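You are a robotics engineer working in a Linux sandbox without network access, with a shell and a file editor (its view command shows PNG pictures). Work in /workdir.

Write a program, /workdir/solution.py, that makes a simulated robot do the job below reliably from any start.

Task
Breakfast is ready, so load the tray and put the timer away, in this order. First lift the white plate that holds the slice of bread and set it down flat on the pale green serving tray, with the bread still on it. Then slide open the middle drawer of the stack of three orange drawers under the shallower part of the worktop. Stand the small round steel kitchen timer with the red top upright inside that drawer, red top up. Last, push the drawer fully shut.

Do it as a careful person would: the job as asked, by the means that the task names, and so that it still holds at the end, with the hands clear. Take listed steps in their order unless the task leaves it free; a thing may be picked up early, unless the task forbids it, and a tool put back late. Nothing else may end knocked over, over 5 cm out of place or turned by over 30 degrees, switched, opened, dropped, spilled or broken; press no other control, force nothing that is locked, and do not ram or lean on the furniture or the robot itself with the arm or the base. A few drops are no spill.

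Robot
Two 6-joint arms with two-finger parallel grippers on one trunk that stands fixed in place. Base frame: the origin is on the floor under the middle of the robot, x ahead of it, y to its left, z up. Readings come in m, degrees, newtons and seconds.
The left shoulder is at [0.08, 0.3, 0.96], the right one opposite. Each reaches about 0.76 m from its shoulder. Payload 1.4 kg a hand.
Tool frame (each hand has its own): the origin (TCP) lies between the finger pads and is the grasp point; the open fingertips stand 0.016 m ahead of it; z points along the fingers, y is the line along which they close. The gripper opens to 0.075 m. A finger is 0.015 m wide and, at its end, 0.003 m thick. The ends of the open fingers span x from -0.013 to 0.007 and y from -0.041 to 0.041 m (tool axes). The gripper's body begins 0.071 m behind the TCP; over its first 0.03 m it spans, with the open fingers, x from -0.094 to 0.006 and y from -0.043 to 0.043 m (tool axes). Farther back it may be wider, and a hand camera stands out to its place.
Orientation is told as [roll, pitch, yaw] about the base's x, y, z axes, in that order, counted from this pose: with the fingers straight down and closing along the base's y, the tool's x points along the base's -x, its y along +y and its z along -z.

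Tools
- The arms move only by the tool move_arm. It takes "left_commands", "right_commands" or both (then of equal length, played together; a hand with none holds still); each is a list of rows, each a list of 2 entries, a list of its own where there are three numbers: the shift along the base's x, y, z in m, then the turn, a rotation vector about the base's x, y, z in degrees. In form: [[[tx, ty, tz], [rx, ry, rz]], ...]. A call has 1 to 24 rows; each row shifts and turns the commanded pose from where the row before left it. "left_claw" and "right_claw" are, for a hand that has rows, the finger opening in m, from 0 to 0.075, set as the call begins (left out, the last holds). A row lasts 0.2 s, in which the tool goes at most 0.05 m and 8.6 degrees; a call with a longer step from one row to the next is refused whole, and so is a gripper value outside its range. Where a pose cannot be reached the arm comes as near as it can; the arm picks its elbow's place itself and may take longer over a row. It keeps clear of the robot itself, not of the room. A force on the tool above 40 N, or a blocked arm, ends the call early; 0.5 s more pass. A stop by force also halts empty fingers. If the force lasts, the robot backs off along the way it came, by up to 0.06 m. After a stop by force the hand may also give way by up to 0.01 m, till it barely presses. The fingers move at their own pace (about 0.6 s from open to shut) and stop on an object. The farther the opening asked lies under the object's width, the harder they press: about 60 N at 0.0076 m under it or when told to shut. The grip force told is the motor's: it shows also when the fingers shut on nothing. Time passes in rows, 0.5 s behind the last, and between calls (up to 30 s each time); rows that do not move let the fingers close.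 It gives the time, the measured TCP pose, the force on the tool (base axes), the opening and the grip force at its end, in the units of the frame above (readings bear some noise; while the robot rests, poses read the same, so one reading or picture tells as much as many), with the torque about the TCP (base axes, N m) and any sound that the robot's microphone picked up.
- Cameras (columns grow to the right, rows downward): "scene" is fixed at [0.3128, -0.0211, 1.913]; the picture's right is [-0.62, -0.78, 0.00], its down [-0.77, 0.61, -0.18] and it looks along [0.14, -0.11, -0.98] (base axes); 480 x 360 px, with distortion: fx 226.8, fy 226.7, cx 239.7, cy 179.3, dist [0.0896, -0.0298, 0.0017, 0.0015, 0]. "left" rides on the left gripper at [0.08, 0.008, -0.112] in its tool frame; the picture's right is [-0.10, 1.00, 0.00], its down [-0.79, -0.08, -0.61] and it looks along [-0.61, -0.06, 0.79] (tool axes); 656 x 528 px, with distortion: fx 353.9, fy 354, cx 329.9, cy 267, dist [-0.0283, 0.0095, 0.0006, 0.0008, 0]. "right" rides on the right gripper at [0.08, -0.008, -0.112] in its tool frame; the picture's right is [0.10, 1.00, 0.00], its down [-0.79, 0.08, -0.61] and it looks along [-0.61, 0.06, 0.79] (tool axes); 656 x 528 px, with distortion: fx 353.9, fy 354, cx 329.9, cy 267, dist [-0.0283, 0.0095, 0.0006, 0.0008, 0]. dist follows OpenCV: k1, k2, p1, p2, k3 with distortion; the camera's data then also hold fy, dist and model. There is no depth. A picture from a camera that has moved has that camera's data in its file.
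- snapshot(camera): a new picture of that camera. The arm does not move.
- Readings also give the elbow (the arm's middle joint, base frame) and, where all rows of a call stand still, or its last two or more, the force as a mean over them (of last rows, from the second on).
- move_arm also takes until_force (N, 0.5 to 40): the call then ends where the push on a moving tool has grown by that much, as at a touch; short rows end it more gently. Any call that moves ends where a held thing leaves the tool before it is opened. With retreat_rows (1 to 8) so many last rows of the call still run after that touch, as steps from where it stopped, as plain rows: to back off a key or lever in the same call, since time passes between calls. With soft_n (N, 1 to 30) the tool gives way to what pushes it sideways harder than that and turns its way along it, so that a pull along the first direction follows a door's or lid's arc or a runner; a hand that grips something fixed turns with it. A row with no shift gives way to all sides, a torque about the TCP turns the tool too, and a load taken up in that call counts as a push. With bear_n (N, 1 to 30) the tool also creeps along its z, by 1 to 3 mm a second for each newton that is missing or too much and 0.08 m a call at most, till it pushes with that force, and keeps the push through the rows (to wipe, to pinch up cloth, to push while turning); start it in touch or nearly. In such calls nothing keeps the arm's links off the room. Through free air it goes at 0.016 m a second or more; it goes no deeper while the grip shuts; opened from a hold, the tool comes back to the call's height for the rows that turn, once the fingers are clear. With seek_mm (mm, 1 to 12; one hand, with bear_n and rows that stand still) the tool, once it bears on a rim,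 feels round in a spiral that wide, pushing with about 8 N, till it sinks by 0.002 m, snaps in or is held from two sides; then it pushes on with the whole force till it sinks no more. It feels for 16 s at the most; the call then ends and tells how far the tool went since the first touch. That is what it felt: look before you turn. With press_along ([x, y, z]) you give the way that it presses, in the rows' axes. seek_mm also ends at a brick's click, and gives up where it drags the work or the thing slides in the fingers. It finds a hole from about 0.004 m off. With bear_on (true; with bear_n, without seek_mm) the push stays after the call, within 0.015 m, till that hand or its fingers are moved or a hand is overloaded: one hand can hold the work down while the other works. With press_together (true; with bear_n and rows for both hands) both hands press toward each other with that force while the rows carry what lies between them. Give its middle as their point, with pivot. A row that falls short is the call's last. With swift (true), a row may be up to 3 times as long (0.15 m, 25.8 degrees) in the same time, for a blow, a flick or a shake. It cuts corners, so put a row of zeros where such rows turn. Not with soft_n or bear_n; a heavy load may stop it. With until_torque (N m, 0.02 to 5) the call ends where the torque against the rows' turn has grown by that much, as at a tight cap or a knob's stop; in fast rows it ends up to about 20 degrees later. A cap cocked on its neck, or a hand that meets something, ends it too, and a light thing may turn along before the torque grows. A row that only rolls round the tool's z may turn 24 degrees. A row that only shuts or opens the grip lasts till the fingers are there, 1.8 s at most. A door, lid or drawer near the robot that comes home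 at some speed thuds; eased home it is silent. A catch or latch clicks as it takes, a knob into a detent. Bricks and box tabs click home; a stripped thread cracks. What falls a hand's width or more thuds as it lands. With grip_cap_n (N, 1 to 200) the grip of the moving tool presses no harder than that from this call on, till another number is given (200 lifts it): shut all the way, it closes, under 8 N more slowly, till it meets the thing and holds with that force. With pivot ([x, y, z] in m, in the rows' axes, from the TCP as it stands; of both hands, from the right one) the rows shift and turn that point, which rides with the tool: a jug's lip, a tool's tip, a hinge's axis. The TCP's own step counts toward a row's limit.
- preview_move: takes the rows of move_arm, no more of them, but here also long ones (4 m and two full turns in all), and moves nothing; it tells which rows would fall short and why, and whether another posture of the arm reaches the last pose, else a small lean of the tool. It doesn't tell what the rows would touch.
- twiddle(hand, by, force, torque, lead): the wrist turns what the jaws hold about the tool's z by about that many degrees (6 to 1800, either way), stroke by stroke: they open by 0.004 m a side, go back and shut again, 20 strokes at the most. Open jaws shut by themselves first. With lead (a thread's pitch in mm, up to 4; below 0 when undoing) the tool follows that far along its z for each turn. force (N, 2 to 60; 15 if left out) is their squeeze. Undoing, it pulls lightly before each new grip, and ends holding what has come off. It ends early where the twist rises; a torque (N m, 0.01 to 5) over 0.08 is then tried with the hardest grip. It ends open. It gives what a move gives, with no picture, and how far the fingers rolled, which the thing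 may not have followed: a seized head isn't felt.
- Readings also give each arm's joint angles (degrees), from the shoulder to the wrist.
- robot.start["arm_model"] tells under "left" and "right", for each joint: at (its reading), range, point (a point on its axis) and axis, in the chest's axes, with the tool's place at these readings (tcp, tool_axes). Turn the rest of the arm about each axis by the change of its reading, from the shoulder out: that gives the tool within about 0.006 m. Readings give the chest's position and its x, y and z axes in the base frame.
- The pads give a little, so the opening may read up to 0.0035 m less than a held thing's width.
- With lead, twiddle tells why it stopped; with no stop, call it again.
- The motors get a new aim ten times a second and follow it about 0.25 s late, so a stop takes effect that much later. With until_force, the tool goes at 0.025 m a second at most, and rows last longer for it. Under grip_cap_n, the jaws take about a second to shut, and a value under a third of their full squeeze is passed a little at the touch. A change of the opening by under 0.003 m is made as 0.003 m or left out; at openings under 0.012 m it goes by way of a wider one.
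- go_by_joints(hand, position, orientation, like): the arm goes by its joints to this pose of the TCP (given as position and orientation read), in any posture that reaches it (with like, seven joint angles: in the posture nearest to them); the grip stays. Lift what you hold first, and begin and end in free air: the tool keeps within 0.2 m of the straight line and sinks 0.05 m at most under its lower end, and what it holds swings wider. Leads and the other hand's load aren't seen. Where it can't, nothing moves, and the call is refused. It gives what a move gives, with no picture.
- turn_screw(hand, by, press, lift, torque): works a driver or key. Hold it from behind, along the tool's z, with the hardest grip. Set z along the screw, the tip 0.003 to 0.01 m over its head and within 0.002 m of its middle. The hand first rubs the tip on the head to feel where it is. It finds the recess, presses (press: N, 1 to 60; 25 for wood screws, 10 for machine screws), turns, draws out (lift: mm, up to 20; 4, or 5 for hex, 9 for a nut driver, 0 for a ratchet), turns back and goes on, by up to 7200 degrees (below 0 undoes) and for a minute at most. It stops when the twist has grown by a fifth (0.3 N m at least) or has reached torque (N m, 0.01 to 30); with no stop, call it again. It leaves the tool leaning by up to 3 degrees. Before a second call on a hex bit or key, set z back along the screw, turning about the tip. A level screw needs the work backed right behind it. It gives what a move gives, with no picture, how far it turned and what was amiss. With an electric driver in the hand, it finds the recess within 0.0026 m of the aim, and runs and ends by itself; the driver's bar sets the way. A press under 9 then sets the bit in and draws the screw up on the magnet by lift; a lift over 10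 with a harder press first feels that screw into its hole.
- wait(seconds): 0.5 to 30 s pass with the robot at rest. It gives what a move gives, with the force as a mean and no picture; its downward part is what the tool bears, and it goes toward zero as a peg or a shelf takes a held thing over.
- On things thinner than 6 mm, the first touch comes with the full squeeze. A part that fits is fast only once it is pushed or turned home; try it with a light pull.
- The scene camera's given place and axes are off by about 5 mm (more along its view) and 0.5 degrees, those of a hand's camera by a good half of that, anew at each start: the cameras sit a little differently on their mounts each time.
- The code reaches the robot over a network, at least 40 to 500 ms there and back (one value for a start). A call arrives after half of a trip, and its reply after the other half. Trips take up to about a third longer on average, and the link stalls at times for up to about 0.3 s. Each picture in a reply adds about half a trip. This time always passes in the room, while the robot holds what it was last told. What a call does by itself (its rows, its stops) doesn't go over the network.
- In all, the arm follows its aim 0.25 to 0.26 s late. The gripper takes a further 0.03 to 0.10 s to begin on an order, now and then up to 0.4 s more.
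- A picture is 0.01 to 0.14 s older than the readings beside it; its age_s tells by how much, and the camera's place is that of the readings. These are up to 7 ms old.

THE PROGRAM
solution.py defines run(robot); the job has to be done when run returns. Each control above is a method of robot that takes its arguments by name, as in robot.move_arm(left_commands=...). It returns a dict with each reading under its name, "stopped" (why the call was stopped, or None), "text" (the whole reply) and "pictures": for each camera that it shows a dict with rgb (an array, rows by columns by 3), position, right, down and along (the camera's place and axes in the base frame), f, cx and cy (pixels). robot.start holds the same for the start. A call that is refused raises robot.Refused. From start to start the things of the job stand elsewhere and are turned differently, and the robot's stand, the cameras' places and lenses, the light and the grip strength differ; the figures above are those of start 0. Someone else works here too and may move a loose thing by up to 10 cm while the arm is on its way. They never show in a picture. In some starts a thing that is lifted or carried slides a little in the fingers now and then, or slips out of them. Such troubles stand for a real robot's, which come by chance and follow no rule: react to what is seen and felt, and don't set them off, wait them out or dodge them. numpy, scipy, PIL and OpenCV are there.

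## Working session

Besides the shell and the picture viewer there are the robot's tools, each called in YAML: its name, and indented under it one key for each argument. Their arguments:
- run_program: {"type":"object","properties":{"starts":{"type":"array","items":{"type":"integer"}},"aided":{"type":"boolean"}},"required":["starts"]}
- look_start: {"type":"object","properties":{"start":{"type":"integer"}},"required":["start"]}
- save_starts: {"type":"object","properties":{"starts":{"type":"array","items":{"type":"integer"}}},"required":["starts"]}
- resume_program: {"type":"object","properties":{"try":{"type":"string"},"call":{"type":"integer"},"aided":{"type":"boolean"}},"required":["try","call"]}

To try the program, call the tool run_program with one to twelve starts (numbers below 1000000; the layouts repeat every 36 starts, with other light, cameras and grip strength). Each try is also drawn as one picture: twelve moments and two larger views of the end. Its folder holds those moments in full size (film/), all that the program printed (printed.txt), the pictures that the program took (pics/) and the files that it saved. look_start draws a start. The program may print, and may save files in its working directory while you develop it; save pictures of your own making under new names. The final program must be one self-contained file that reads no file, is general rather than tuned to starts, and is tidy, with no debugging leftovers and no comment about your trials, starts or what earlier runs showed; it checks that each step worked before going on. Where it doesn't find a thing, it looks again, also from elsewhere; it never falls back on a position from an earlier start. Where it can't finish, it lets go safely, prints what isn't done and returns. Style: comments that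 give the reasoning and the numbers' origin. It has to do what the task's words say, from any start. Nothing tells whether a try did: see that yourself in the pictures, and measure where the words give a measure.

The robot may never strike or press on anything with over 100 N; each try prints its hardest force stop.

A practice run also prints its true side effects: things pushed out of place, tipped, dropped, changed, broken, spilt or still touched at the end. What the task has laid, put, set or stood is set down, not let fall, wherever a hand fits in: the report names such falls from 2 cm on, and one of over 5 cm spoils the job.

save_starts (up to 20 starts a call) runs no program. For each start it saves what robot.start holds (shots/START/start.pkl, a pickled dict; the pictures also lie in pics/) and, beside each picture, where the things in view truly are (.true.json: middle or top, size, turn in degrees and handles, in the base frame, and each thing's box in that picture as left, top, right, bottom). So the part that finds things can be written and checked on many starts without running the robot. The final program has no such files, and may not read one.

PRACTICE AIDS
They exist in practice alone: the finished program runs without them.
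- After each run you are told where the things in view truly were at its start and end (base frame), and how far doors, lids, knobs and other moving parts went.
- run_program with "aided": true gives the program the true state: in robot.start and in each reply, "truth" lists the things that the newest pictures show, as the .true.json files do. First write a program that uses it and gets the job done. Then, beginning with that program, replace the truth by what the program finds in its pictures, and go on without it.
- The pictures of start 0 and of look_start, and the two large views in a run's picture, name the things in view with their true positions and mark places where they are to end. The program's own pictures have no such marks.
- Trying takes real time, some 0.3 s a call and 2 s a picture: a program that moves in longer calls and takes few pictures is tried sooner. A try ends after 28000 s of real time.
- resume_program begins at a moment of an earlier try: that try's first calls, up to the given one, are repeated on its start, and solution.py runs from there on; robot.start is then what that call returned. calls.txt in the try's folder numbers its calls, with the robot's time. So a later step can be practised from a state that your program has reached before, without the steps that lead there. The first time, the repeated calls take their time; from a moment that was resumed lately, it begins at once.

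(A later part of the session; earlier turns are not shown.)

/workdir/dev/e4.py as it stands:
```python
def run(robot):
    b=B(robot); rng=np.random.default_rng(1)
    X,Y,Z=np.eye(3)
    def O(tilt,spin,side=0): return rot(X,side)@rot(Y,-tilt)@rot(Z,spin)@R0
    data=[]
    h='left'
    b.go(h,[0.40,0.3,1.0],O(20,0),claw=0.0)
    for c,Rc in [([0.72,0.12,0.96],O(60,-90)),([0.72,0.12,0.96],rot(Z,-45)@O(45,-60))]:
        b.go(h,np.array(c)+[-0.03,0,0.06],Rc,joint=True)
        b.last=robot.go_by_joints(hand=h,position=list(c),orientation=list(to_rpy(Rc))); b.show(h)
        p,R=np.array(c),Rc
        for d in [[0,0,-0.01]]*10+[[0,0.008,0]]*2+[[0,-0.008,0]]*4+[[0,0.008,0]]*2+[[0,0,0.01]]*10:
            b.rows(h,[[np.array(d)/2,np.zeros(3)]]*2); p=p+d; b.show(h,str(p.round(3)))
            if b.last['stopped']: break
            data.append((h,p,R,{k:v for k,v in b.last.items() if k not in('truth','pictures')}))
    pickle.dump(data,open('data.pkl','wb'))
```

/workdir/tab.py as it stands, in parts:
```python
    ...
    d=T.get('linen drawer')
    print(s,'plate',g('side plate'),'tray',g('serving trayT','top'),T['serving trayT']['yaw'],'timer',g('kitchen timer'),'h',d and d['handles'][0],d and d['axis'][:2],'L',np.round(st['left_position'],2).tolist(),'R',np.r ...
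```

run_program:
  starts: [2]
  aided: true

```text
start 2: the program ran to its end; ended at 11 s after 13 calls; force stops 0; side effects: none; picture: runs/018_start2/film.png
truly, at the start (base frame, m): side plate middle [0.75, -0.06, 0.924], turned -90.0 degrees; serving tray top [0.775, -0.344, 0.917], turned -1.0 degrees; linen drawer middle [0.913, 0.342, 0.535], slid to 0.0 (shut 0.0, open 0.4); kitchen timer middle [0.595, 0.04, 0.931], turned -90.0 degrees; dial middle [0.595, 0.04, 0.962], turned to 0.0 degrees (shut 0.0, open 355.0); serving tray middle [0.775, -0.344, 0.923], turned -2.0 degrees; utensil drawer middle [0.757, -0.183, 0.767], slid to 0.0 (shut 0.0, open 0.4); slice of bread middle [0.749, -0.06, 0.927]
truly, at the end (base frame, m): side plate middle [0.75, -0.06, 0.924], turned -90.0 degrees; serving tray top [0.775, -0.344, 0.917], turned -1.0 degrees; linen drawer middle [0.913, 0.342, 0.535], slid to 0.0 (shut 0.0, open 0.4); kitchen timer middle [0.595, 0.04, 0.931], turned -90.0 degrees; slice of bread middle [0.749, -0.06, 0.927]; dial middle [0.595, 0.04, 0.962], turned to 0.0 degrees (shut 0.0, open 355.0); utensil drawer middle [0.757, -0.183, 0.767], slid to 0.0 (shut 0.0, open 0.4); serving tray middle [0.775, -0.344, 0.923], turned -2.0 degrees; kettle switch middle [1.003, -0.337, 0.952], turned to 0.0 degrees (shut 0.0, open 14.0)
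truly, parts that move: linen drawer slides from 0 (shut) to 400 (open) mm: 0 at the start, 0 to 0 on the way, 0 at the end; dial turns from 0 (shut) to 355 (open) degrees: 0 at the start, 0 to 0 on the way, 0 at the end; utensil drawer slides from 0 (shut) to 400 (open) mm: 0 at the start, 0 to 0 on the way, 0 at the end; kettle switch turns from 0 (shut) to 14 (open) degrees: 0 at the start, 0 to 0 on the way, 0 at the end
GO right [ 0.42 -0.2   0.95] [-60.   0. 100.] t 3.9 p [0.4206, -0.1995, 0.9477] o [-59.7, -0.3, 99.9] F [4.3, 1.5, -0.3] T [0.0, 0.08, 0.05] w 0.0751 0.1 stop  []
SYNC t 5.0 p [0.4794, -0.1227, 0.9411] o [-79.7, -0.1, 99.9] F [-2.6, -0.5, 3.4] T [-0.06, 0.04, -0.08] w 0.0751 0.2 stop  []
 t 6.0 p [0.5211, -0.0806, 0.9361] o [-84.8, -0.3, 90.3] F [-3.0, -3.0, 2.4] T [0.07, 0.01, 0.06] w 0.0751 0.1 stop  []
 t 7.0 p [0.5211, -0.0804, 0.9402] o [-84.2, 0.3, 90.3] F [1.0, -0.3, -3.5] T [0.07, -0.06, 0.02] w 0.0751 0.0 stop  []
 t 8.6 p [0.4996, -0.0977, 1.0139] o [-59.4, 0.3, 105.2] F [-0.4, 0.1, -3.1] T [0.02, -0.12, -0.03] w 0.0751 0.0 stop  []
 t 9.9 p [0.5985, -0.1285, 0.9941] o [-55.3, 0.1, 114.5] F [-7.7, -2.7, -1.4] T [0.07, -0.08, -0.12] w 0.0751 0.0 stop  []
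 t 11.1 p [0.6228, -0.1177, 0.9616] o [-54.5, 0.1, 114.6] F [-4.1, -0.9, -0.3] T [-0.06, 0.06, -0.05] w 0.0751 0.0 stop  []
```

```bash
cd /workdir; python3 - <<'E'
from PIL import Image
import glob
fs=sorted(glob.glob('runs/018_start2/pics/0*_right.png'))[1:]
print(fs)
ims=[Image.open(f).convert('RGB').rotate(-90,expand=True) for f in fs]
W=Image.new('RGB',(528*3,656*2))
for i,a in enumerate(ims): W.paste(a,(528*(i%3),656*(i//3)))
W.paste(Image.open(sorted(glob.glob('runs/018_start2/pics/0*_scene.png'))[-1]),(528*2,656))
W.save('pics/t.png')
E
```

```text
['runs/018_start2/pics/005_right.png', 'runs/018_start2/pics/007_right.png', 'runs/018_start2/pics/009_right.png', 'runs/018_start2/pics/011_right.png', 'runs/018_start2/pics/014_right.png']
```

View /workdir/pics/t.png

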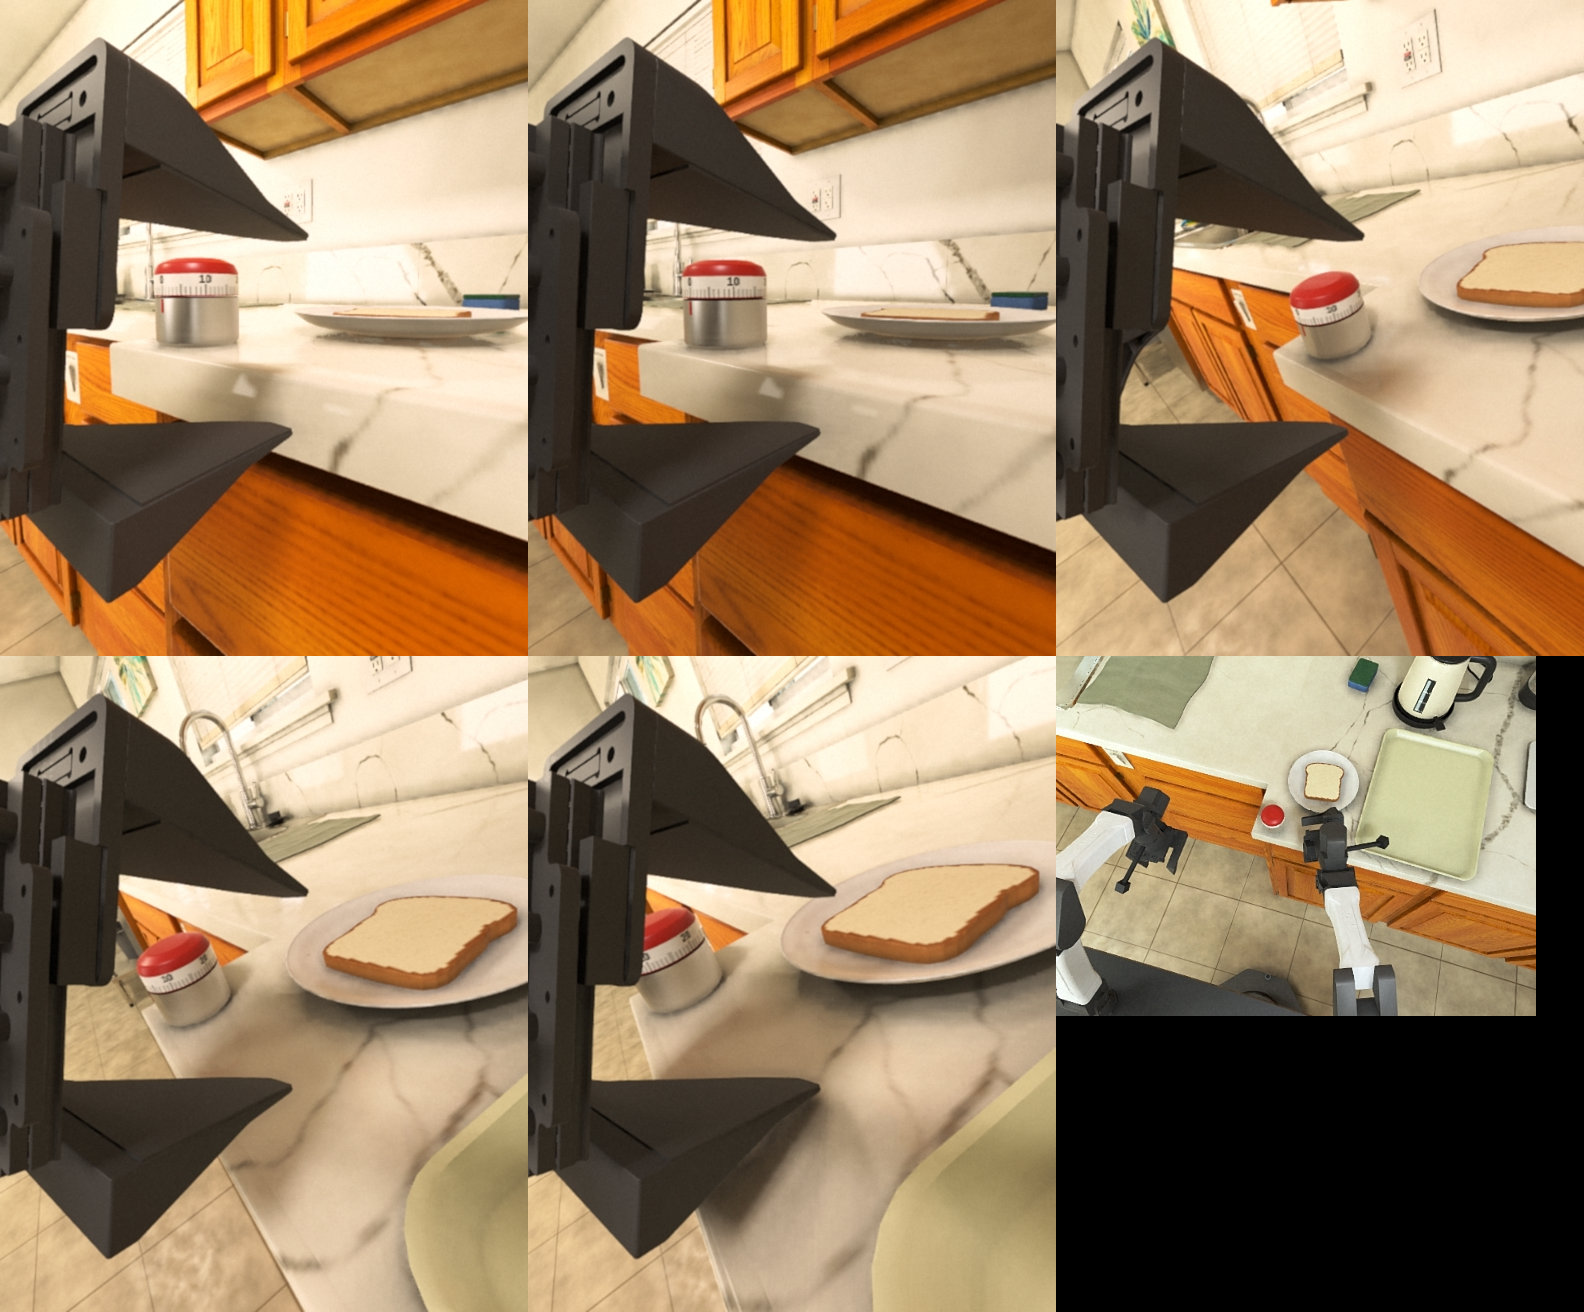

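```bash
cd /workdir/dev; cat > data.py <<'E'
import json,pickle,numpy as np,cv2
def load(s):
    st=pickle.load(open(f'/workdir/shots/{s}/start.pkl','rb')); T={}
    for c in ('scene','left','right'):
        for t in json.load(open(f'/workdir/shots/{s}/pics/000_{c}.true.json'))['things']:
            T.setdefault(t['name']+('T' if 'top' in t else ''),t)
    return st,T
def frame(T):
    d=T['linen drawer']; a=np.arctan2(-d['axis'][1],-d['axis'][0])
    return np.array(d['handles'][0][:2]),a
def project(pic,P):
    A=np.array([pic['right'],pic['down'],pic['along']]); c=(P-np.array(pic['position']))@A.T
    x,y=c[...,0]/c[...,2],c[...,1]/c[...,2]; k1,k2,p1,p2,k3=pic.get('dist',[0]*5); r=x*x+y*y
    g=1+r*(k1+r*(k2+r*k3))
    u=pic['f']*(x*g+2*p1*x*y+p2*(r+2*x*x))+pic['cx']; v=pic.get('fy',pic['f'])*(y*g+p1*(r+2*y*y)+2*p2*x*y)+pic['cy']
    bad=(r>2.2)|(c[...,2]<0)
    return np.where(bad,-1e4,u),np.where(bad,-1e4,v)
E
cat > /tmp/a.py <<'E'
import sys; sys.path.insert(0,'/workdir/dev')
from data import *
ims=[]
for s in range(36):
    st,T=load(s); o,a=frame(T); pic=st['pictures']['scene']
    X,Y=np.meshgrid(0.6-np.arange(500)*0.002,0.7-np.arange(1000)*0.002,indexing='ij')
    P=np.stack([o[0]+X*np.cos(a)-Y*np.sin(a),o[1]+X*np.sin(a)+Y*np.cos(a),0*X+0.914],-1)
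    u,v=project(pic,P); im=cv2.remap(pic['rgb'].astype(np.float32),u.astype(np.float32),v.astype(np.float32),cv2.INTER_LINEAR,borderValue=(np.nan,)*3)
    ims.append(im)
    if s<36: print(s,np.round(pic['position'],2),round(pic['f']),end=' | ')
m=np.nan_to_num(np.nanmedian(ims,0)).astype(np.uint8)[...,::-1].copy()
m=cv2.resize(m,None,fx=1.5,fy=1.5,interpolation=cv2.INTER_CUBIC)
for x in np.arange(-0.3,0.61,0.1): cv2.putText(m,'%.1f'%x,(0,int((0.6-x)/0.002*1.5)),0,0.4,(255,0,0)); cv2.line(m,(30,int(round((0.6-x)/0.002*1.5))),(45,int(round((0.6-x)/0.002*1.5))),(255,0,0))
for y in np.arange(-1.2,0.7,0.1): cv2.putText(m,'%.1f'%y,(int((0.7-y)/0.002*1.5),745),0,0.4,(255,0,0)); cv2.line(m,(int(round((0.7-y)/0.002*1.5)),720),(int(round((0.7-y)/0.002*1.5)),735),(255,0,0))
cv2.imwrite('/workdir/pics/t.png',m)
M=np.nanmedian(ims,0); sat=M[...,0]-M[...,2]
print()
def edge(prof,c): 
    g=np.abs(np.diff(prof)); i=np.argmax(g); return round(c[i]-0.001,3)
xs=0.6-np.arange(500)*0.002; ys=0.7-np.arange(1000)*0.002
for y in (0.6,0.4,0.1,-0.1,-0.2): j=int((0.7-y)/0.002); print('y',y,edge(M[280:325,j-5:j+5,2].mean(1),xs[280:325]))
for y in (-0.3,-0.4,-0.9,-1.1): j=int((0.7-y)/0.002); print('y',y,edge(M[375:410,j-5:j+5,2].mean(1),xs[375:410]))
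for x in (-0.05,-0.08,-0.12,-0.16): i=int((0.6-x)/0.002); print('x',x,edge(M[i-3:i+3,455:482,2].mean(0),ys[455:482]))
E
python3 /tmp/a.py 2>/dev/null
```

```text
0 [ 0.31 -0.02  1.91] 227 | 1 [0.2  0.25 1.89] 247 | 2 [ 0.22 -0.13  1.86] 372 | 3 [ 0.7  -0.37  2.28] 458 | 4 [ 0.33 -0.2   1.93] 292 | 5 [0.32 0.07 1.91] 235 | 6 [ 0.08 -0.24  2.2 ] 474 | 7 [ 0.19 -0.21  1.9 ] 358 | 8 [ 0.21 -0.4   1.88] 307 | 9 [ 0.24 -0.3   1.9 ] 316 | 10 [ 0.16 -0.19  1.89] 336 | 11 [ 0.06 -0.45  2.2 ] 424 | 12 [0.2  0.1  1.88] 219 | 13 [ 0.63 -0.3   1.95] 217 | 14 [ 0.25 -0.09  1.91] 268 | 15 [0.21 0.4  2.18] 410 | 16 [ 0.2  -0.45  1.86] 299 | 17 [0.28 0.08 1.89] 215 | 18 [ 0.46 -0.15  1.96] 294 | 19 [ 0.21 -0.11  1.91] 292 | 20 [ 0.41 -0.35  1.95] 329 | 21 [ 0.23 -0.15  1.91] 317 | 22 [ 0.06 -0.15  2.22] 474 | 23 [ 0.65 -0.26  1.94] 282 | 24 [ 0.49 -0.1   1.95] 355 | 25 [ 0.29 -0.09  1.92] 242 | 26 [ 0.18 -0.24  1.89] 365 | 27 [ 0.12 -0.26  1.87] 353 | 28 [ 0.05 -0.41  2.2 ] 434 | 29 [ 0.18 -0.08  2.26] 361 | 30 [0.14 0.01 2.24] 337 | 31 [ 0.35 -0.03  1.92] 233 | 32 [ 0.26 -0.25  1.92] 360 | 33 [ 0.24 -0.27  2.27] 474 | 34 [ 0.28 -0.16  1.92] 319 | 35 [ 0.59 -0.24  1.93] 256 | 
y 0.6 -0.029
y 0.4 -0.033
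y 0.1 -0.033
y -0.1 -0.033
y -0.2 -0.033
y -0.3 -0.187
y -0.4 -0.181
y -0.9 -0.183
y -1.1 -0.183
x -0.05 -0.251
x -0.08 -0.251
x -0.12 -0.247
x -0.16 -0.249
```

View /workdir/pics/t.png

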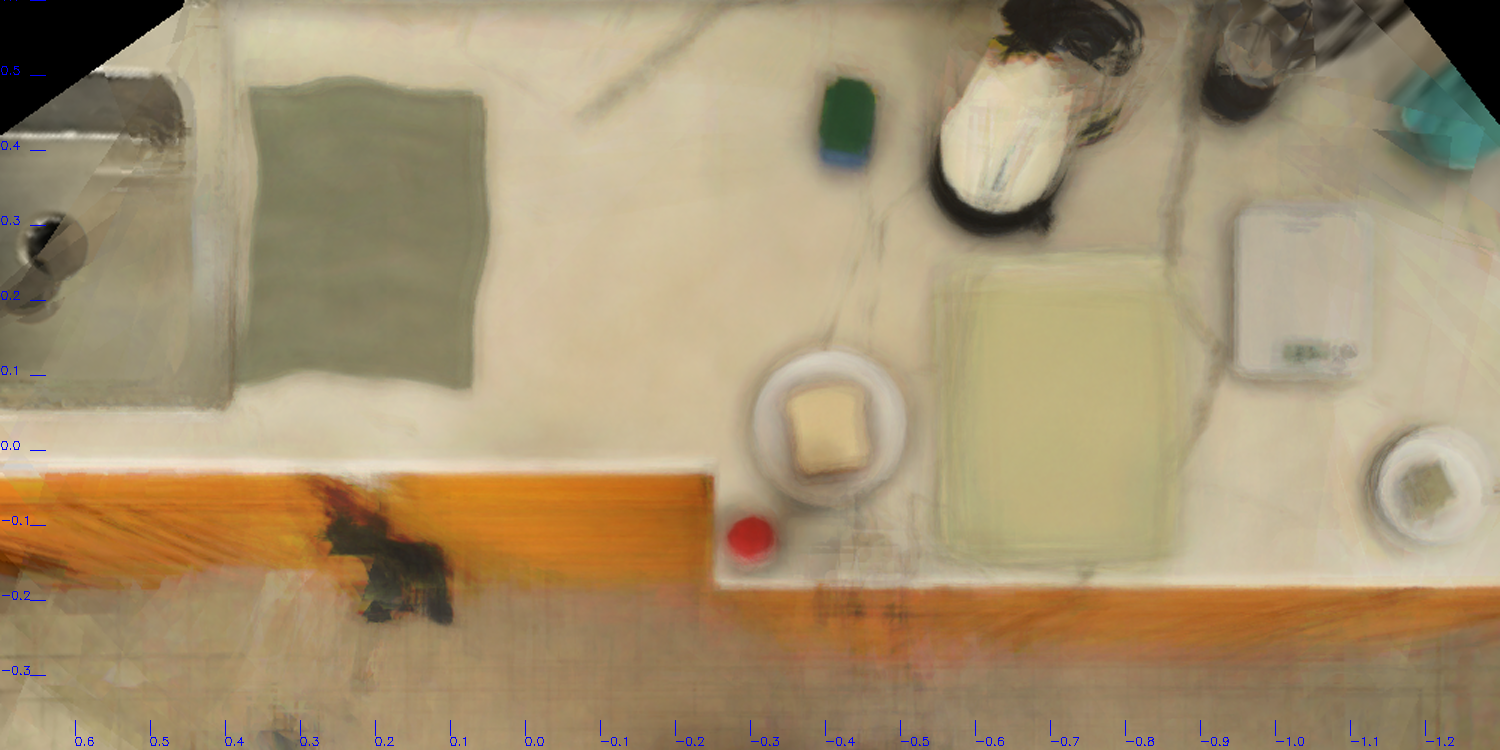

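```bash
cd /workdir/dev; cat > see.py <<'E'
# ---------------------------------------------------------------- seeing

def project(pic, points):
    """Pixel columns and rows of base-frame points (OpenCV lens model)."""
    c = (points - np.array(pic['position'])) @ np.array([pic['right'], pic['down'], pic['along']]).T
    x, y = c[..., 0] / c[..., 2], c[..., 1] / c[..., 2]
    k1, k2, p1, p2, k3 = pic.get('dist') or [0] * 5
    r = x * x + y * y
    gain = 1 + r * (k1 + r * (k2 + r * k3))
    u = pic['f'] * (x * gain + 2 * p1 * x * y + p2 * (r + 2 * x * x)) + pic['cx']
    v = pic.get('fy', pic['f']) * (y * gain + p1 * (r + 2 * y * y) + 2 * p2 * x * y) + pic['cy']
    # Far outside the field of view the lens polynomial folds back into the picture.
    seen = (r < 2.2) & (c[..., 2] > 0)
    return np.where(seen, u, -9), np.where(seen, v, -9)


def sample(pic, layer, points):
    """A layer of the picture at base-frame points (rows x columns x 3); NaN out of view."""
    u, v = project(pic, points)
    return cv2.remap(layer, u.astype(np.float32), v.astype(np.float32), cv2.INTER_LINEAR,
                     borderValue=float('nan'))


def log_colours(pic):
    """Logarithms of red, green and blue: their differences do not depend on light or colour cast."""
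    return cv2.split(np.log(cv2.GaussianBlur(pic['rgb'].astype(np.float32), (0, 0), 0.6) + 12))


def contrast(pic, layer, poses, outer, inner, cap):
    """For each pose (x, y, yaw) of a shape: how much higher the layer is at the shape's inner
    points than at the outer ones, as a share of cap. Capping each pair lets a long faint outline
    win over a short strong one, and an arm that hides a part costs only that part."""
    def read(points):
        c, s = np.cos(np.radians(poses[:, 2:])), np.sin(np.radians(poses[:, 2:]))
        x, y, z = points.T
        return sample(pic, layer, np.stack([poses[:, :1] + c * x - s * y, poses[:, 1:2] + s * x + c * y,
                                            z + 0 * c], -1))
    return np.nan_to_num(np.clip((read(inner) - read(outer)) / cap, -1, 1)).mean(1)


def best_pose(score, centre, span, step):
    """Grid search for the pose with the highest score, refined three times round the best."""
    centre, span, step = (np.array(a, float) for a in (centre, span, step))
    for level in range(4):
        axes = [c + s * np.arange(-round(w / s), round(w / s) + 1) for c, w, s in zip(centre, span, step)]
        poses = np.stack(np.meshgrid(*axes), -1).reshape(-1, 3)
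        scores = np.concatenate([score(part, 0.012 if level == 0 else 0.005)
                                 for part in np.array_split(poses, len(poses) // 8000 + 1)])
        centre = poses[scores.argmax()]
        span, step = np.minimum(span, step * 1.5), step / 2.5
    return centre, scores.max()


def strip(start, end, z, n):
    """n points along a level line, and the unit normal on its right."""
    a, b = np.array([*start, z]), np.array([*end, z])
    return np.linspace(a, b, n), np.tile(np.cross(b - a, UP) / np.linalg.norm(b - a), (n, 1))


def ring(radius, z, n=40):
    a = np.linspace(0, 2 * np.pi, n, endpoint=False)
    return np.column_stack([radius * np.cos(a), radius * np.sin(a), np.full(n, z)])


def find_worktop(pic):
    """Pose of the outer corner of the worktop's step. The stone is far bluer than the orange wood
    and the tan floor that show beyond its edge."""
    blue = log_colours(pic)[2]

    def score(poses, reach):
        # A camera beyond an edge sees the slab's side face too, so the outline is the lower edge.
        eye = turn(-poses[len(poses) // 2, 2]) @ (pic['position'] - np.append(poses[len(poses) // 2, :2], 0))
        lower = np.array([eye[0] < STEP, eye[1] > 0, eye[0] < 0]) & (reach < 0.01)
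        z = WORKTOP - SLAB * lower
        edges = [strip((STEP, 0.45), (STEP, 0.02), z[0], 12), strip((STEP - 0.02, 0), (0.02, 0), z[1], 8),
                 strip((0, -0.02), (0, -0.6), z[2], 14)]
        line, out = (np.vstack(part) for part in zip(*edges))
        return contrast(pic, blue, poses, line + reach * out, line - reach * out, 0.5)

    return best_pose(score, (0.45, 0, 0), (0.3, 0.6, 60), (0.015, 0.015, 3))


def find_plate(pic, centre, span):
    """The white disc is bluer than its shadow and what it stands on, and bluer than the bread."""
    red, _, blue = log_colours(pic)

    def score(poses, reach):
        rim = ring(PLATE_RADIUS + reach, PLATE_TOP), ring(PLATE_RADIUS - reach, PLATE_TOP)
        bread = ring(0.033, PLATE_TOP), ring(PLATE_RADIUS - 0.018, PLATE_TOP)
        return (contrast(pic, blue, poses, *rim, 0.2) + contrast(pic, blue - red, poses, *rim, 0.1)
                + contrast(pic, blue - red, poses, *bread, 0.15)) / 3

    pose, quality = best_pose(score, (*centre[:2], 0), (span, span, 0), (0.01, 0.01, 1))
    return pose[:2], quality


def find_tray(pic, centre, span, yaw):
    """The tray's rectangle is greener than the stone round it."""
    red, green, blue = log_colours(pic)
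    hue = 2 * green - red - blue
    a, b = TRAY_HALF
    edges = [strip((a, 0.04 - b), (a, b - 0.04), TRAY_TOP, 8), strip((a - 0.04, b), (0.04 - a, b), TRAY_TOP, 12),
             strip((-a, b - 0.04), (-a, 0.04 - b), TRAY_TOP, 8), strip((0.04 - a, -b), (a - 0.04, -b), TRAY_TOP, 12)]
    line, out = (np.vstack(part) for part in zip(*edges))
    return best_pose(lambda poses, reach: contrast(pic, hue, poses, line + 1.5 * reach * out, line - 1.5 * reach * out, 0.15),
                     (*centre[:2], yaw), (span, span, 90), (0.02, 0.02, 6))


def redness(pic):
    """High on the timer's top. Orange wood has as much red, but far more green than blue."""
    red, green, blue = log_colours(pic)
    return red - green - np.abs(green - blue)


def find_timer(pic, centre, span, top):
    layer = redness(pic)

    def score(poses, reach):
        return contrast(pic, layer, poses, ring(TIMER_RADIUS + 0.008, top, 16), ring(TIMER_RADIUS - 0.012, top, 16), 1.5)

    pose, quality = best_pose(score, (*centre[:2], 0), (span, span, 0), (0.008, 0.008, 1))
    return pose[:2], quality
E
cat > tsee.py <<'E'
import sys,time,glob
from data import load,frame
import numpy as np,cv2
UP=np.array([0,0,1.]); WORKTOP=0.914; SLAB=0.038; STEP=0.152; PLATE_RADIUS=0.1; PLATE_TOP=0.934; TRAY_HALF=(0.195,0.145); TRAY_TOP=0.933; TIMER_RADIUS=0.031
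def turn(a): a=np.radians(a); return np.array([[np.cos(a),-np.sin(a),0],[np.sin(a),np.cos(a),0],[0,0,1]])
exec(open('see.py').read())
E=[]
for s in sorted(int(f.split('/')[-1]) for f in glob.glob('/workdir/shots/*')):
    st,T=load(s); pic=st['pictures']['scene']; o,a=frame(T); a=np.degrees(a); t=time.time()
    k,q=find_worktop(pic); t1=time.time()-t
    K=turn(k[2]); c=np.append(k[:2],0)+K@[0.25,-0.35,0]
    p,qp=find_plate(pic,c,0.5); tr,qt=find_tray(pic,c,0.5,k[2]); ti,qi=find_timer(pic,c,0.6,0.972)
    Kt=turn(-a)[:2,:2]
    e=np.r_[Kt@(k[:2]-o)*1000,k[2]-a,q,Kt@(p-T['side plate']['centre'][:2])*1000,qp,Kt@(tr[:2]-T['serving trayT']['top'][:2])*1000,(tr[2]-T['serving trayT']['yaw']+90)%180-90,qt,Kt@(ti-T['kitchen timer']['centre'][:2])*1000,qi]
    E.append(e)
    if len(sys.argv)>1 or abs(e[0]+172)>20 or abs(e[1]+250)>20 or abs(e[2])>2 or np.abs(e[[4,5,7,8,11,12]]).max()>22 or abs(e[9])>5: print(s,'K %.0f %.0f %.1f q%.2f  P %.0f %.0f q%.2f  Tr %.0f %.0f %.0f q%.2f  Ti %.0f %.0f q%.2f'%tuple(e),'%.1fs %.1fs'%(t1,time.time()-t))
np.set_printoptions(precision=2,suppress=True,linewidth=200); E=np.array(E); print(len(E)); print(np.median(E,0)); print(E.std(0)); print(E.min(0)); print(E.max(0))
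E
python3 tsee.py
```

```text
Traceback (most recent call last):
  File "/workdir/dev/tsee.py", line 10, in <module>
    k,q=find_worktop(pic); t1=time.time()-t
        ~~~~~~~~~~~~^^^^^
  File "<string>", line 80, in find_worktop
  File "<string>", line 47, in best_pose
  File "<string>", line 78, in score
  File "<string>", line 38, in contrast
  File "<string>", line 36, in read
  File "<string>", line 19, in sample
  File "<string>", line 7, in project
ValueError: The truth value of an array with more than one element is ambiguous. Use a.any() or a.all()
```

save_starts:
  starts: [108,109,110,111,112,113,114,115,116,117,118,119,120,121,122,123,124,125,126,127]

```text
shots/108: start.pkl, pics/000_scene.true.json, pics/000_right.true.json, pics/000_left.true.json
shots/109: start.pkl, pics/000_scene.true.json, pics/000_right.true.json, pics/000_left.true.json
shots/110: start.pkl, pics/000_scene.true.json, pics/000_right.true.json, pics/000_left.true.json
shots/111: start.pkl, pics/000_scene.true.json, pics/000_right.true.json, pics/000_left.true.json
shots/112: start.pkl, pics/000_scene.true.json, pics/000_right.true.json, pics/000_left.true.json
shots/113: start.pkl, pics/000_scene.true.json, pics/000_right.true.json, pics/000_left.true.json
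shots/114: start.pkl, pics/000_scene.true.json, pics/000_right.true.json, pics/000_left.true.json
shots/115: start.pkl, pics/000_scene.true.json, pics/000_right.true.json, pics/000_left.true.json
shots/116: start.pkl, pics/000_scene.true.json, pics/000_right.true.json, pics/000_left.true.json
shots/117: start.pkl, pics/000_scene.true.json, pics/000_right.true.json, pics/000_left.true.json
shots/118: start.pkl, pics/000_scene.true.json, pics/000_right.true.json, pics/000_left.true.json
shots/119: start.pkl, pics/000_scene.true.json, pics/000_right.true.json, pics/000_left.true.json
shots/120: start.pkl, pics/000_scene.true.json, pics/000_right.true.json, pics/000_left.true.json
shots/121: start.pkl, pics/000_scene.true.json, pics/000_right.true.json, pics/000_left.true.json
shots/122: start.pkl, pics/000_scene.true.json, pics/000_right.true.json, pics/000_left.true.json
shots/123: start.pkl, pics/000_scene.true.json, pics/000_right.true.json, pics/000_left.true.json
shots/124: start.pkl, pics/000_scene.true.json, pics/000_right.true.json, pics/000_left.true.json
shots/125: start.pkl, pics/000_scene.true.json, pics/000_right.true.json, pics/000_left.true.json
shots/126: start.pkl, pics/000_scene.true.json, pics/000_right.true.json, pics/000_left.true.json
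shots/127: start.pkl, pics/000_scene.true.json, pics/000_right.true.json, pics/000_left.true.json
```

save_starts:
  starts: [128,129,130,131,132,133,134,135,136,137,138,139,140,141,142,143,147,183,219,145]

```text
shots/128: start.pkl, pics/000_scene.true.json, pics/000_right.true.json, pics/000_left.true.json
shots/129: start.pkl, pics/000_scene.true.json, pics/000_right.true.json, pics/000_left.true.json
shots/130: start.pkl, pics/000_scene.true.json, pics/000_right.true.json, pics/000_left.true.json
shots/131: start.pkl, pics/000_scene.true.json, pics/000_right.true.json, pics/000_left.true.json
shots/132: start.pkl, pics/000_scene.true.json, pics/000_right.true.json, pics/000_left.true.json
shots/133: start.pkl, pics/000_scene.true.json, pics/000_right.true.json, pics/000_left.true.json
shots/134: start.pkl, pics/000_scene.true.json, pics/000_right.true.json, pics/000_left.true.json
shots/135: start.pkl, pics/000_scene.true.json, pics/000_right.true.json, pics/000_left.true.json
shots/136: start.pkl, pics/000_scene.true.json, pics/000_right.true.json, pics/000_left.true.json
shots/137: start.pkl, pics/000_scene.true.json, pics/000_right.true.json, pics/000_left.true.json
shots/138: start.pkl, pics/000_scene.true.json, pics/000_right.true.json, pics/000_left.true.json
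shots/139: start.pkl, pics/000_scene.true.json, pics/000_right.true.json, pics/000_left.true.json
shots/140: start.pkl, pics/000_scene.true.json, pics/000_right.true.json, pics/000_left.true.json
shots/141: start.pkl, pics/000_scene.true.json, pics/000_right.true.json, pics/000_left.true.json
shots/142: start.pkl, pics/000_scene.true.json, pics/000_right.true.json, pics/000_left.true.json
shots/143: start.pkl, pics/000_scene.true.json, pics/000_right.true.json, pics/000_left.true.json
shots/147: start.pkl, pics/000_scene.true.json, pics/000_right.true.json, pics/000_left.true.json
shots/183: start.pkl, pics/000_scene.true.json, pics/000_right.true.json, pics/000_left.true.json
shots/219: start.pkl, pics/000_scene.true.json, pics/000_right.true.json, pics/000_left.true.json
shots/145: start.pkl, pics/000_scene.true.json, pics/000_right.true.json, pics/000_left.true.json
```

```bash
cd /workdir/dev; sed -i "s/pic.get('dist') or \[0\] \* 5/pic.get('dist', np.zeros(5))/" see.py; time python3 tsee.py
```

```text
2 K -192 -253 -0.6 q0.95  P -14 -1 q0.93  Tr -36 -9 -2 q0.42  Ti -12 1 q0.73 1.3s 2.6s
3 K -180 -355 -0.2 q0.67  P -4 -11 q0.87  Tr -9 -1 -0 q0.52  Ti -0 -12 q0.68 1.2s 2.8s
8 K -185 -244 -0.1 q0.91  P -5 3 q0.89  Tr -26 14 -1 q0.49  Ti -4 3 q0.75 1.6s 3.0s
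9 K -169 -259 -0.4 q0.83  P 8 -8 q0.93  Tr 30 -1 -0 q0.44  Ti 7 -8 q0.73 1.4s 2.9s
10 K -172 -252 -0.7 q0.95  P 4 0 q0.86  Tr -123 26 2 q0.37  Ti 6 1 q0.72 1.4s 2.8s
12 K -177 -230 -1.5 q0.87  P 0 15 q0.77  Tr -234 672 5 q0.46  Ti 0 15 q0.67 1.7s 3.3s
13 K -474 174 0.7 q0.55  P -1 7 q0.80  Tr 255 936 -18 q0.56  Ti 3 7 q0.66 1.3s 3.0s
14 K -161 -249 -1.4 q0.99  P 16 -7 q0.89  Tr 2 -24 -2 q0.47  Ti 16 -2 q0.70 1.4s 2.9s
15 K -176 -250 -0.8 q0.85  P -3 -1 q0.93  Tr -23 -8 0 q0.38  Ti -1 2 q0.72 1.6s 3.5s
17 K -171 -247 -0.8 q0.86  P 9 -6 q0.76  Tr 3 -24 -2 q0.40  Ti 6 -3 q0.65 1.6s 3.3s
19 K -175 -236 -1.5 q0.88  P 3 9 q0.89  Tr -23 3 -0 q0.47  Ti 5 9 q0.73 1.3s 2.7s
20 K -178 -237 0.4 q0.95  P 0 16 q0.83  Tr -7 24 -1 q0.54  Ti 2 14 q0.72 1.5s 3.0s
23 K -187 -527 -0.9 q0.55  P -10 0 q0.81  Tr -16 13 -1 q0.39  Ti -6 1 q0.69 1.6s 2.9s
24 K -177 -322 0.5 q0.75  P 1 -2 q0.90  Tr -4 10 -1 q0.50  Ti 5 -4 q0.69 1.6s 3.1s
35 K -177 -306 -0.5 q0.76  P -0 9 q0.82  Tr -9 18 -1 q0.42  Ti 2 8 q0.70 1.2s 2.4s
108 K -181 -256 -0.5 q0.95  P -3 -9 q0.93  Tr -101 -10 -1 q0.39  Ti -1 -11 q0.71 1.2s 2.4sTraceback (most recent call last):
  File "/workdir/dev/tsee.py", line 14, in <module>
    e=np.r_[Kt@(k[:2]-o)*1000,k[2]-a,q,Kt@(p-T['side plate']['centre'][:2])*1000,qp,Kt@(tr[:2]-T['serving trayT']['top'][:2])*1000,(tr[2]-T['serving trayT']['yaw']+90)%180-90,qt,Kt@(ti-T['kitchen timer']['centre'][:2])*1000,qi]
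                                                                                                                                                                                         ~^^^^^^^^^^^^^^^^^
KeyError: 'kitchen timer'

real	1m51.122s
user	1m26.102s
sys	0m29.379s
```

```bash
cd /workdir/dev; cat > /tmp/a.py <<'E'
import sys; sys.path.insert(0,'/workdir/dev')
from data import *
rows=[]
for s in map(int,sys.argv[1:]):
    st,T=load(s); o,a=frame(T); pic=st['pictures']['scene']
    X,Y=np.meshgrid(0.35-np.arange(175)*0.004,0.4-np.arange(360)*0.004,indexing='ij')
    P=np.stack([o[0]+X*np.cos(a)-Y*np.sin(a),o[1]+X*np.sin(a)+Y*np.cos(a),0*X+0.914],-1)
    u,v=project(pic,P); im=cv2.remap(pic['rgb'].astype(np.float32),u.astype(np.float32),v.astype(np.float32),cv2.INTER_LINEAR)
    r,g,b=cv2.split(np.log(im+12)); f=lambda x,k: np.dstack([np.clip(128+k*(x-np.median(x[20:80,100:170])),0,255)]*3)
    row=np.hstack([im[...,::-1],f(b,200),f(g-b,500),f(g-r,900)]).astype(np.uint8); cv2.putText(row,str(s),(3,12),0,0.5,(255,0,0)); rows.append(row)
cv2.imwrite('/workdir/pics/t.png',np.vstack(rows))
E
python3 /tmp/a.py 3 13 23 24 35 10 12
```

```text
(no output)
```

View /workdir/pics/t.png

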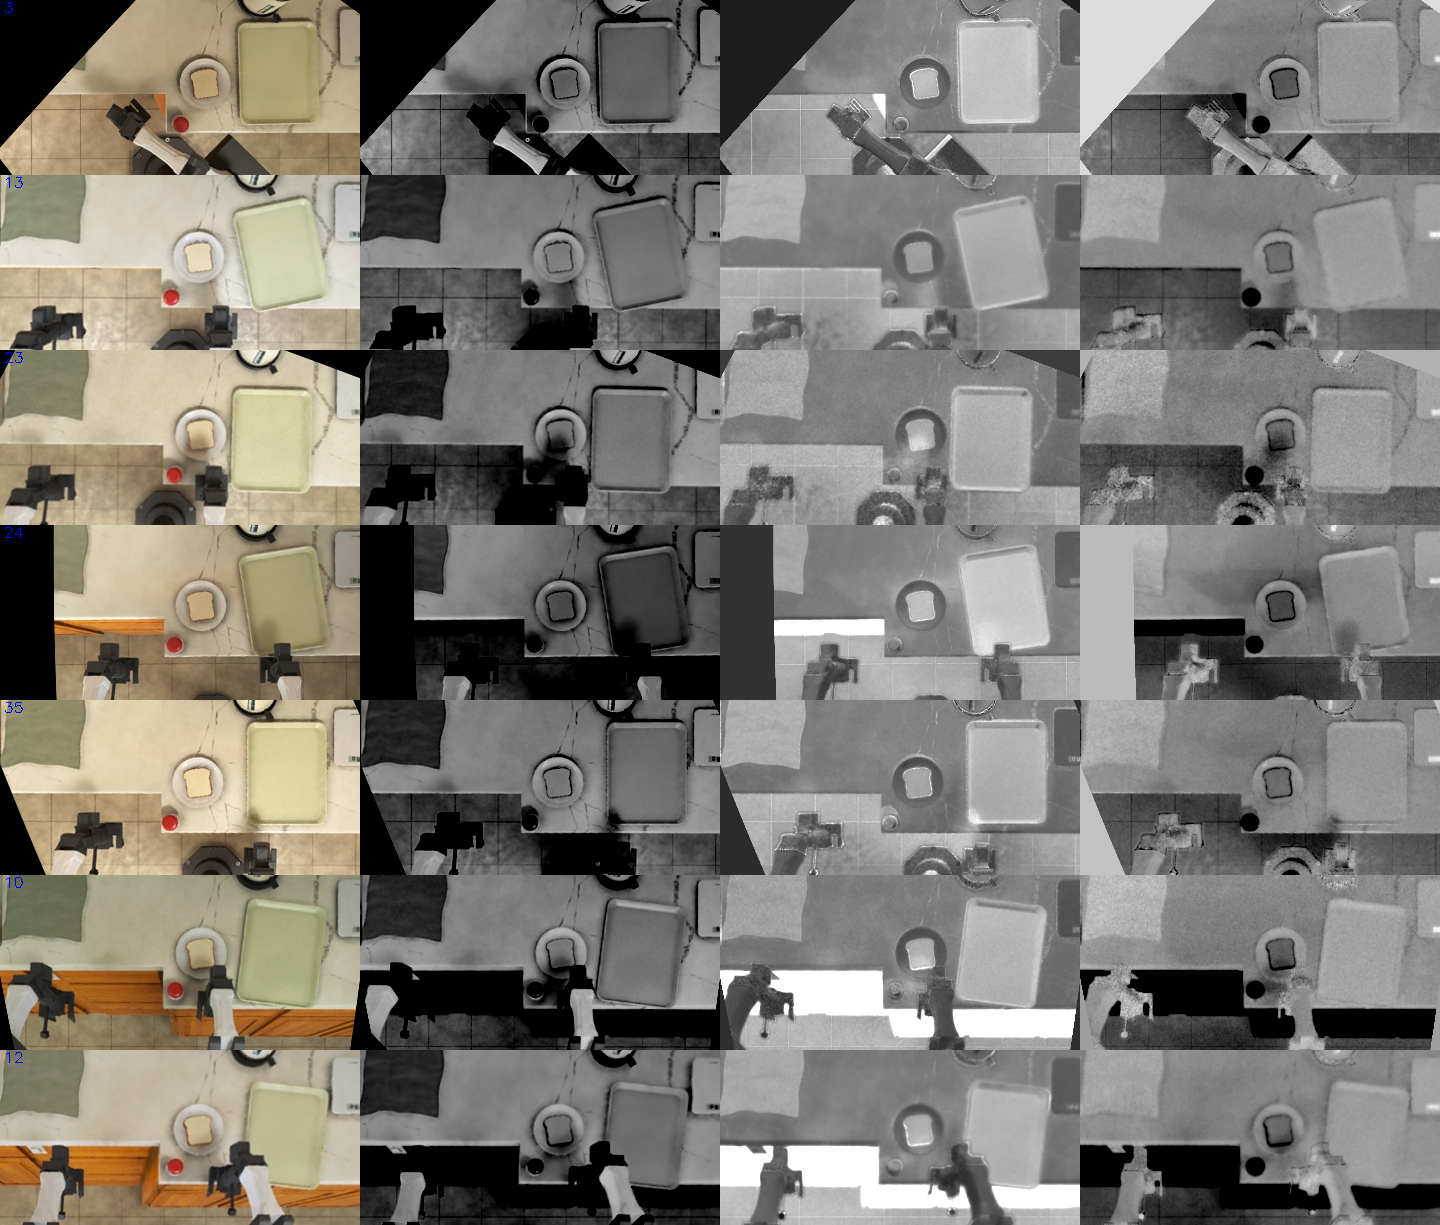

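```bash
cd /workdir/dev; python3 - <<'E'
s=open('see.py').read()
s=s.replace("""    blue = log_colours(pic)[2]

    def score(poses, reach):
        # A camera""","""    red, _, blue = log_colours(pic)

    def score(poses, reach):
        # A camera""")
s=s.replace("strip((STEP, 0.45), (STEP, 0.02), z[0], 12), strip((STEP - 0.02, 0), (0.02, 0), z[1], 8),","strip((STEP, 0.4), (STEP, 0.02), z[0], 12), strip((STEP - 0.02, 0), (0.02, 0), z[1], 12),")
s=s.replace("return contrast(pic, blue, poses, line + reach * out, line - reach * out, 0.5)","return contrast(pic, blue - red, poses, line + reach * out, line - reach * out, 0.2)")
s=s.replace("""    red, green, blue = log_colours(pic)
    hue = 2 * green - red - blue
""","""    _, green, blue = log_colours(pic)
    hue = green - blue
""")
s=s.replace("line + 1.5 * reach * out, line - 1.5 * reach * out, 0.15)","line + reach * out, line - reach * out, 0.12)")
s=s.replace("(span, span, 90), (0.02, 0.02, 6))","(span, span, 90), (0.016, 0.016, 6))")
open('see.py','w').write(s)
s=open('tsee.py').read()
s=s.replace("(0.195,0.145)","(0.2,0.154)").replace("; pic=st","; T.setdefault('kitchen timer',T.get('dial')); pic=st").replace("find_tray(pic,c,0.5,k[2])","find_tray(pic,c,0.4,k[2])")
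open('tsee.py','w').write(s)
E
time python3 tsee.py
```

```text
1 K -180 -229 0.7 q0.92  P 2 -8 q0.92  Tr 8 4 -1 q0.56  Ti 1 -8 q0.69 1.8s 3.6s
4 K -175 -254 -0.9 q0.93  P 5 -3 q0.84  Tr -23 -6 -1 q0.58  Ti 6 -4 q0.70 1.7s 3.0s
12 K -176 -243 -1.2 q0.91  P 1 15 q0.77  Tr -30 23 4 q0.34  Ti 0 15 q0.67 2.1s 4.1s
13 K -176 -300 -1.1 q0.50  P -1 7 q0.80  Tr 4 5 -1 q0.48  Ti 2 7 q0.66 2.2s 4.1s
15 K -181 -256 -1.9 q0.92  P -3 -1 q0.93  Tr -27 -3 -1 q0.47  Ti -1 2 q0.72 2.2s 4.3s
17 K -170 -245 -0.7 q0.89  P 9 -6 q0.76  Tr -71 -14 -1 q0.41  Ti 6 -3 q0.65 2.2s 4.3s
19 K -173 -231 -2.1 q0.96  P 3 9 q0.89  Tr -21 14 3 q0.48  Ti 4 9 q0.73 2.2s 4.3s
28 K -176 -243 0.7 q0.95  P 3 9 q0.81  Tr -74 7 -2 q0.45  Ti 1 12 q0.70 2.3s 4.2s
32 K -179 -250 -1.7 q0.81  P -1 -2 q0.79  Tr -29 3 0 q0.52  Ti 0 -0 q0.75 2.1s 3.8s
35 K -178 -306 -0.5 q0.74  P -0 9 q0.82  Tr 5 8 -1 q0.61  Ti 2 9 q0.70 1.8s 3.7s
108 K -175 -255 -1.0 q0.93  P -3 -9 q0.93  Tr -45 -17 -1 q0.52  Ti -1 -11 q0.71 2.1s 4.0s
111 K -180 -293 0.4 q0.70  P -4 -1 q0.87  Tr 5 0 -1 q0.76  Ti -1 -2 q0.71 2.0s 3.9s
112 K -170 -253 0.1 q0.95  P 8 3 q0.87  Tr -93 1 -2 q0.53  Ti 10 4 q0.73 2.1s 4.1s
117 K -188 -241 -1.0 q0.89  P -7 3 q0.96  Tr -25 14 -1 q0.58  Ti -4 3 q0.72 2.0s 3.8s
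118 K -182 -254 -0.8 q0.82  P -4 -9 q0.86  Tr -26 -3 -0 q0.63  Ti -5 -8 q0.73 2.1s 4.0s
119 K -176 -247 -0.5 q0.94  P 1 -1 q0.80  Tr -23 -9 -1 q0.46  Ti -2 0 q0.68 1.9s 3.5s
120 K -173 -242 -2.4 q0.93  P 6 6 q0.85  Tr -69 10 8 q0.47  Ti 6 6 q0.73 2.0s 3.8s
121 K -190 -309 0.5 q0.57  P -10 6 q0.86  Tr -1 7 -1 q0.71  Ti -7 3 q0.64 1.9s 3.7s
123 K -187 -238 -2.1 q0.97  P -10 2 q0.94  Tr -37 -0 -1 q0.56  Ti -9 1 q0.70 2.2s 4.3s
127 K -164 -249 -1.9 q0.97  P 14 4 q0.85  Tr 37 -3 -3 q0.30  Ti 13 7 q0.67 2.1s 4.0s
131 K -172 -233 -2.2 q0.92  P 3 5 q0.84  Tr -21 1 -2 q0.53  Ti 5 6 q0.71 1.8s 3.5s
138 K -165 -291 -0.9 q0.66  P 12 6 q0.79  Tr -11 16 -0 q0.42  Ti 16 5 q0.63 2.0s 3.9s
139 K -171 -242 -0.3 q0.97  P 3 1 q0.91  Tr -73 9 -2 q0.54  Ti 3 1 q0.74 2.1s 4.3s
140 K -198 -248 -2.8 q0.85  P -16 1 q0.86  Tr -41 11 -1 q0.58  Ti -11 -0 q0.77 2.4s 4.7s
147 K -305 -143 54.0 q0.39  P 5 2 q0.81  Tr 78 -1 -2 q0.48  Ti 10 2 q0.69 2.4s 4.7s
76
[-175.76 -249.42   -0.34    0.93    2.41    0.4     0.85    3.14   -0.01   -1.15    0.54    2.07    1.13    0.7 ]
[16.42 19.38  6.26  0.11  6.99  5.93  0.05 25.6   8.08  1.4   0.1   6.34  5.74  0.03]
[-304.62 -309.48   -2.81    0.39  -15.93  -10.83    0.76  -93.16  -17.36   -2.68    0.3   -13.4   -11.25    0.59]
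[-153.64 -142.84   54.05    0.99   20.18   16.02    0.96   78.27   22.89    7.83    0.78   16.57   15.33    0.77]
real	5m5.565s
user	3m55.803s
sys	1m19.235s
```

```bash
cd /workdir/dev; cat > /tmp/a.py <<'E'
import sys,glob; sys.path.insert(0,'/workdir/dev')
from data import *
E=[]
for s in sorted(int(f.split('/')[-1]) for f in glob.glob('/workdir/shots/*')):
    st,T=load(s); o,a=frame(T); pic=st['pictures']['scene']
    L=np.log(cv2.GaussianBlur(pic['rgb'].astype(np.float32),(0,0),1)+12)
    def med(x0,x1,y0,y1,o=o,a=a,z=0.914):
        X,Y=np.meshgrid(np.linspace(x0,x1,20),np.linspace(y0,y1,20))
        P=np.stack([o[0]+X*np.cos(a)-Y*np.sin(a),o[1]+X*np.sin(a)+Y*np.cos(a),0*X+z],-1)
        u,v=project(pic,P); im=cv2.remap(L,u.astype(np.float32),v.astype(np.float32),cv2.INTER_LINEAR,borderValue=(np.nan,)*3).reshape(-1,3)
        return np.nanmedian(np.c_[im[:,1],im[:,1]-im[:,2],im[:,1]-im[:,0]],0)
    stone=med(0,0.3,-0.28,0.0)
    t=T['serving trayT']
    E.append(np.r_[stone,med(-.13,.13,-.1,.1,t['top'],np.radians(t['yaw']))-stone,med(.12,.3,.1,.3)-stone,med(-.5,-.35,-.2,.2)-stone,med(-.17,-.1,-.55,-.35)-stone,med(-.01,.05,-.43,-.37)-stone])
np.set_printoptions(precision=2,suppress=True,linewidth=200); E=np.array(E)
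print('stone | tray | mat | floor | stone by the tray | bread :  g, g-b, g-r')
for p in (0,5,50,95,100): print(np.nanpercentile(E,p,0))
E
python3 /tmp/a.py 2>/dev/null
```

```text
stone | tray | mat | floor | stone by the tray | bread :  g, g-b, g-r
[ 5.09  0.08 -0.16 -0.21  0.05  0.   -0.43  0.05 -0.09 -1.15 -0.13 -0.1  -1.06 -0.07 -0.11 -0.16  0.03 -0.07]
[ 5.14  0.12 -0.13 -0.11  0.08  0.01 -0.41  0.05  0.02 -0.93 -0.03 -0.09 -0.83 -0.07 -0.02 -0.15  0.07 -0.07]
[ 5.31  0.18 -0.08 -0.03  0.11  0.03 -0.34  0.08  0.05 -0.29  0.07 -0.05 -0.14 -0.02  0.   -0.04  0.11 -0.04]
[ 5.44  0.25 -0.02  0.05  0.14  0.04 -0.27  0.11  0.06 -0.07  0.11 -0.01  0.05  0.01  0.02  0.03  0.14 -0.02]
[ 5.59  0.29 -0.    0.07  0.18  0.05 -0.2   0.14  0.07  0.01  0.12  0.04  0.08  0.06  0.03  0.07  0.16 -0.  ]
```

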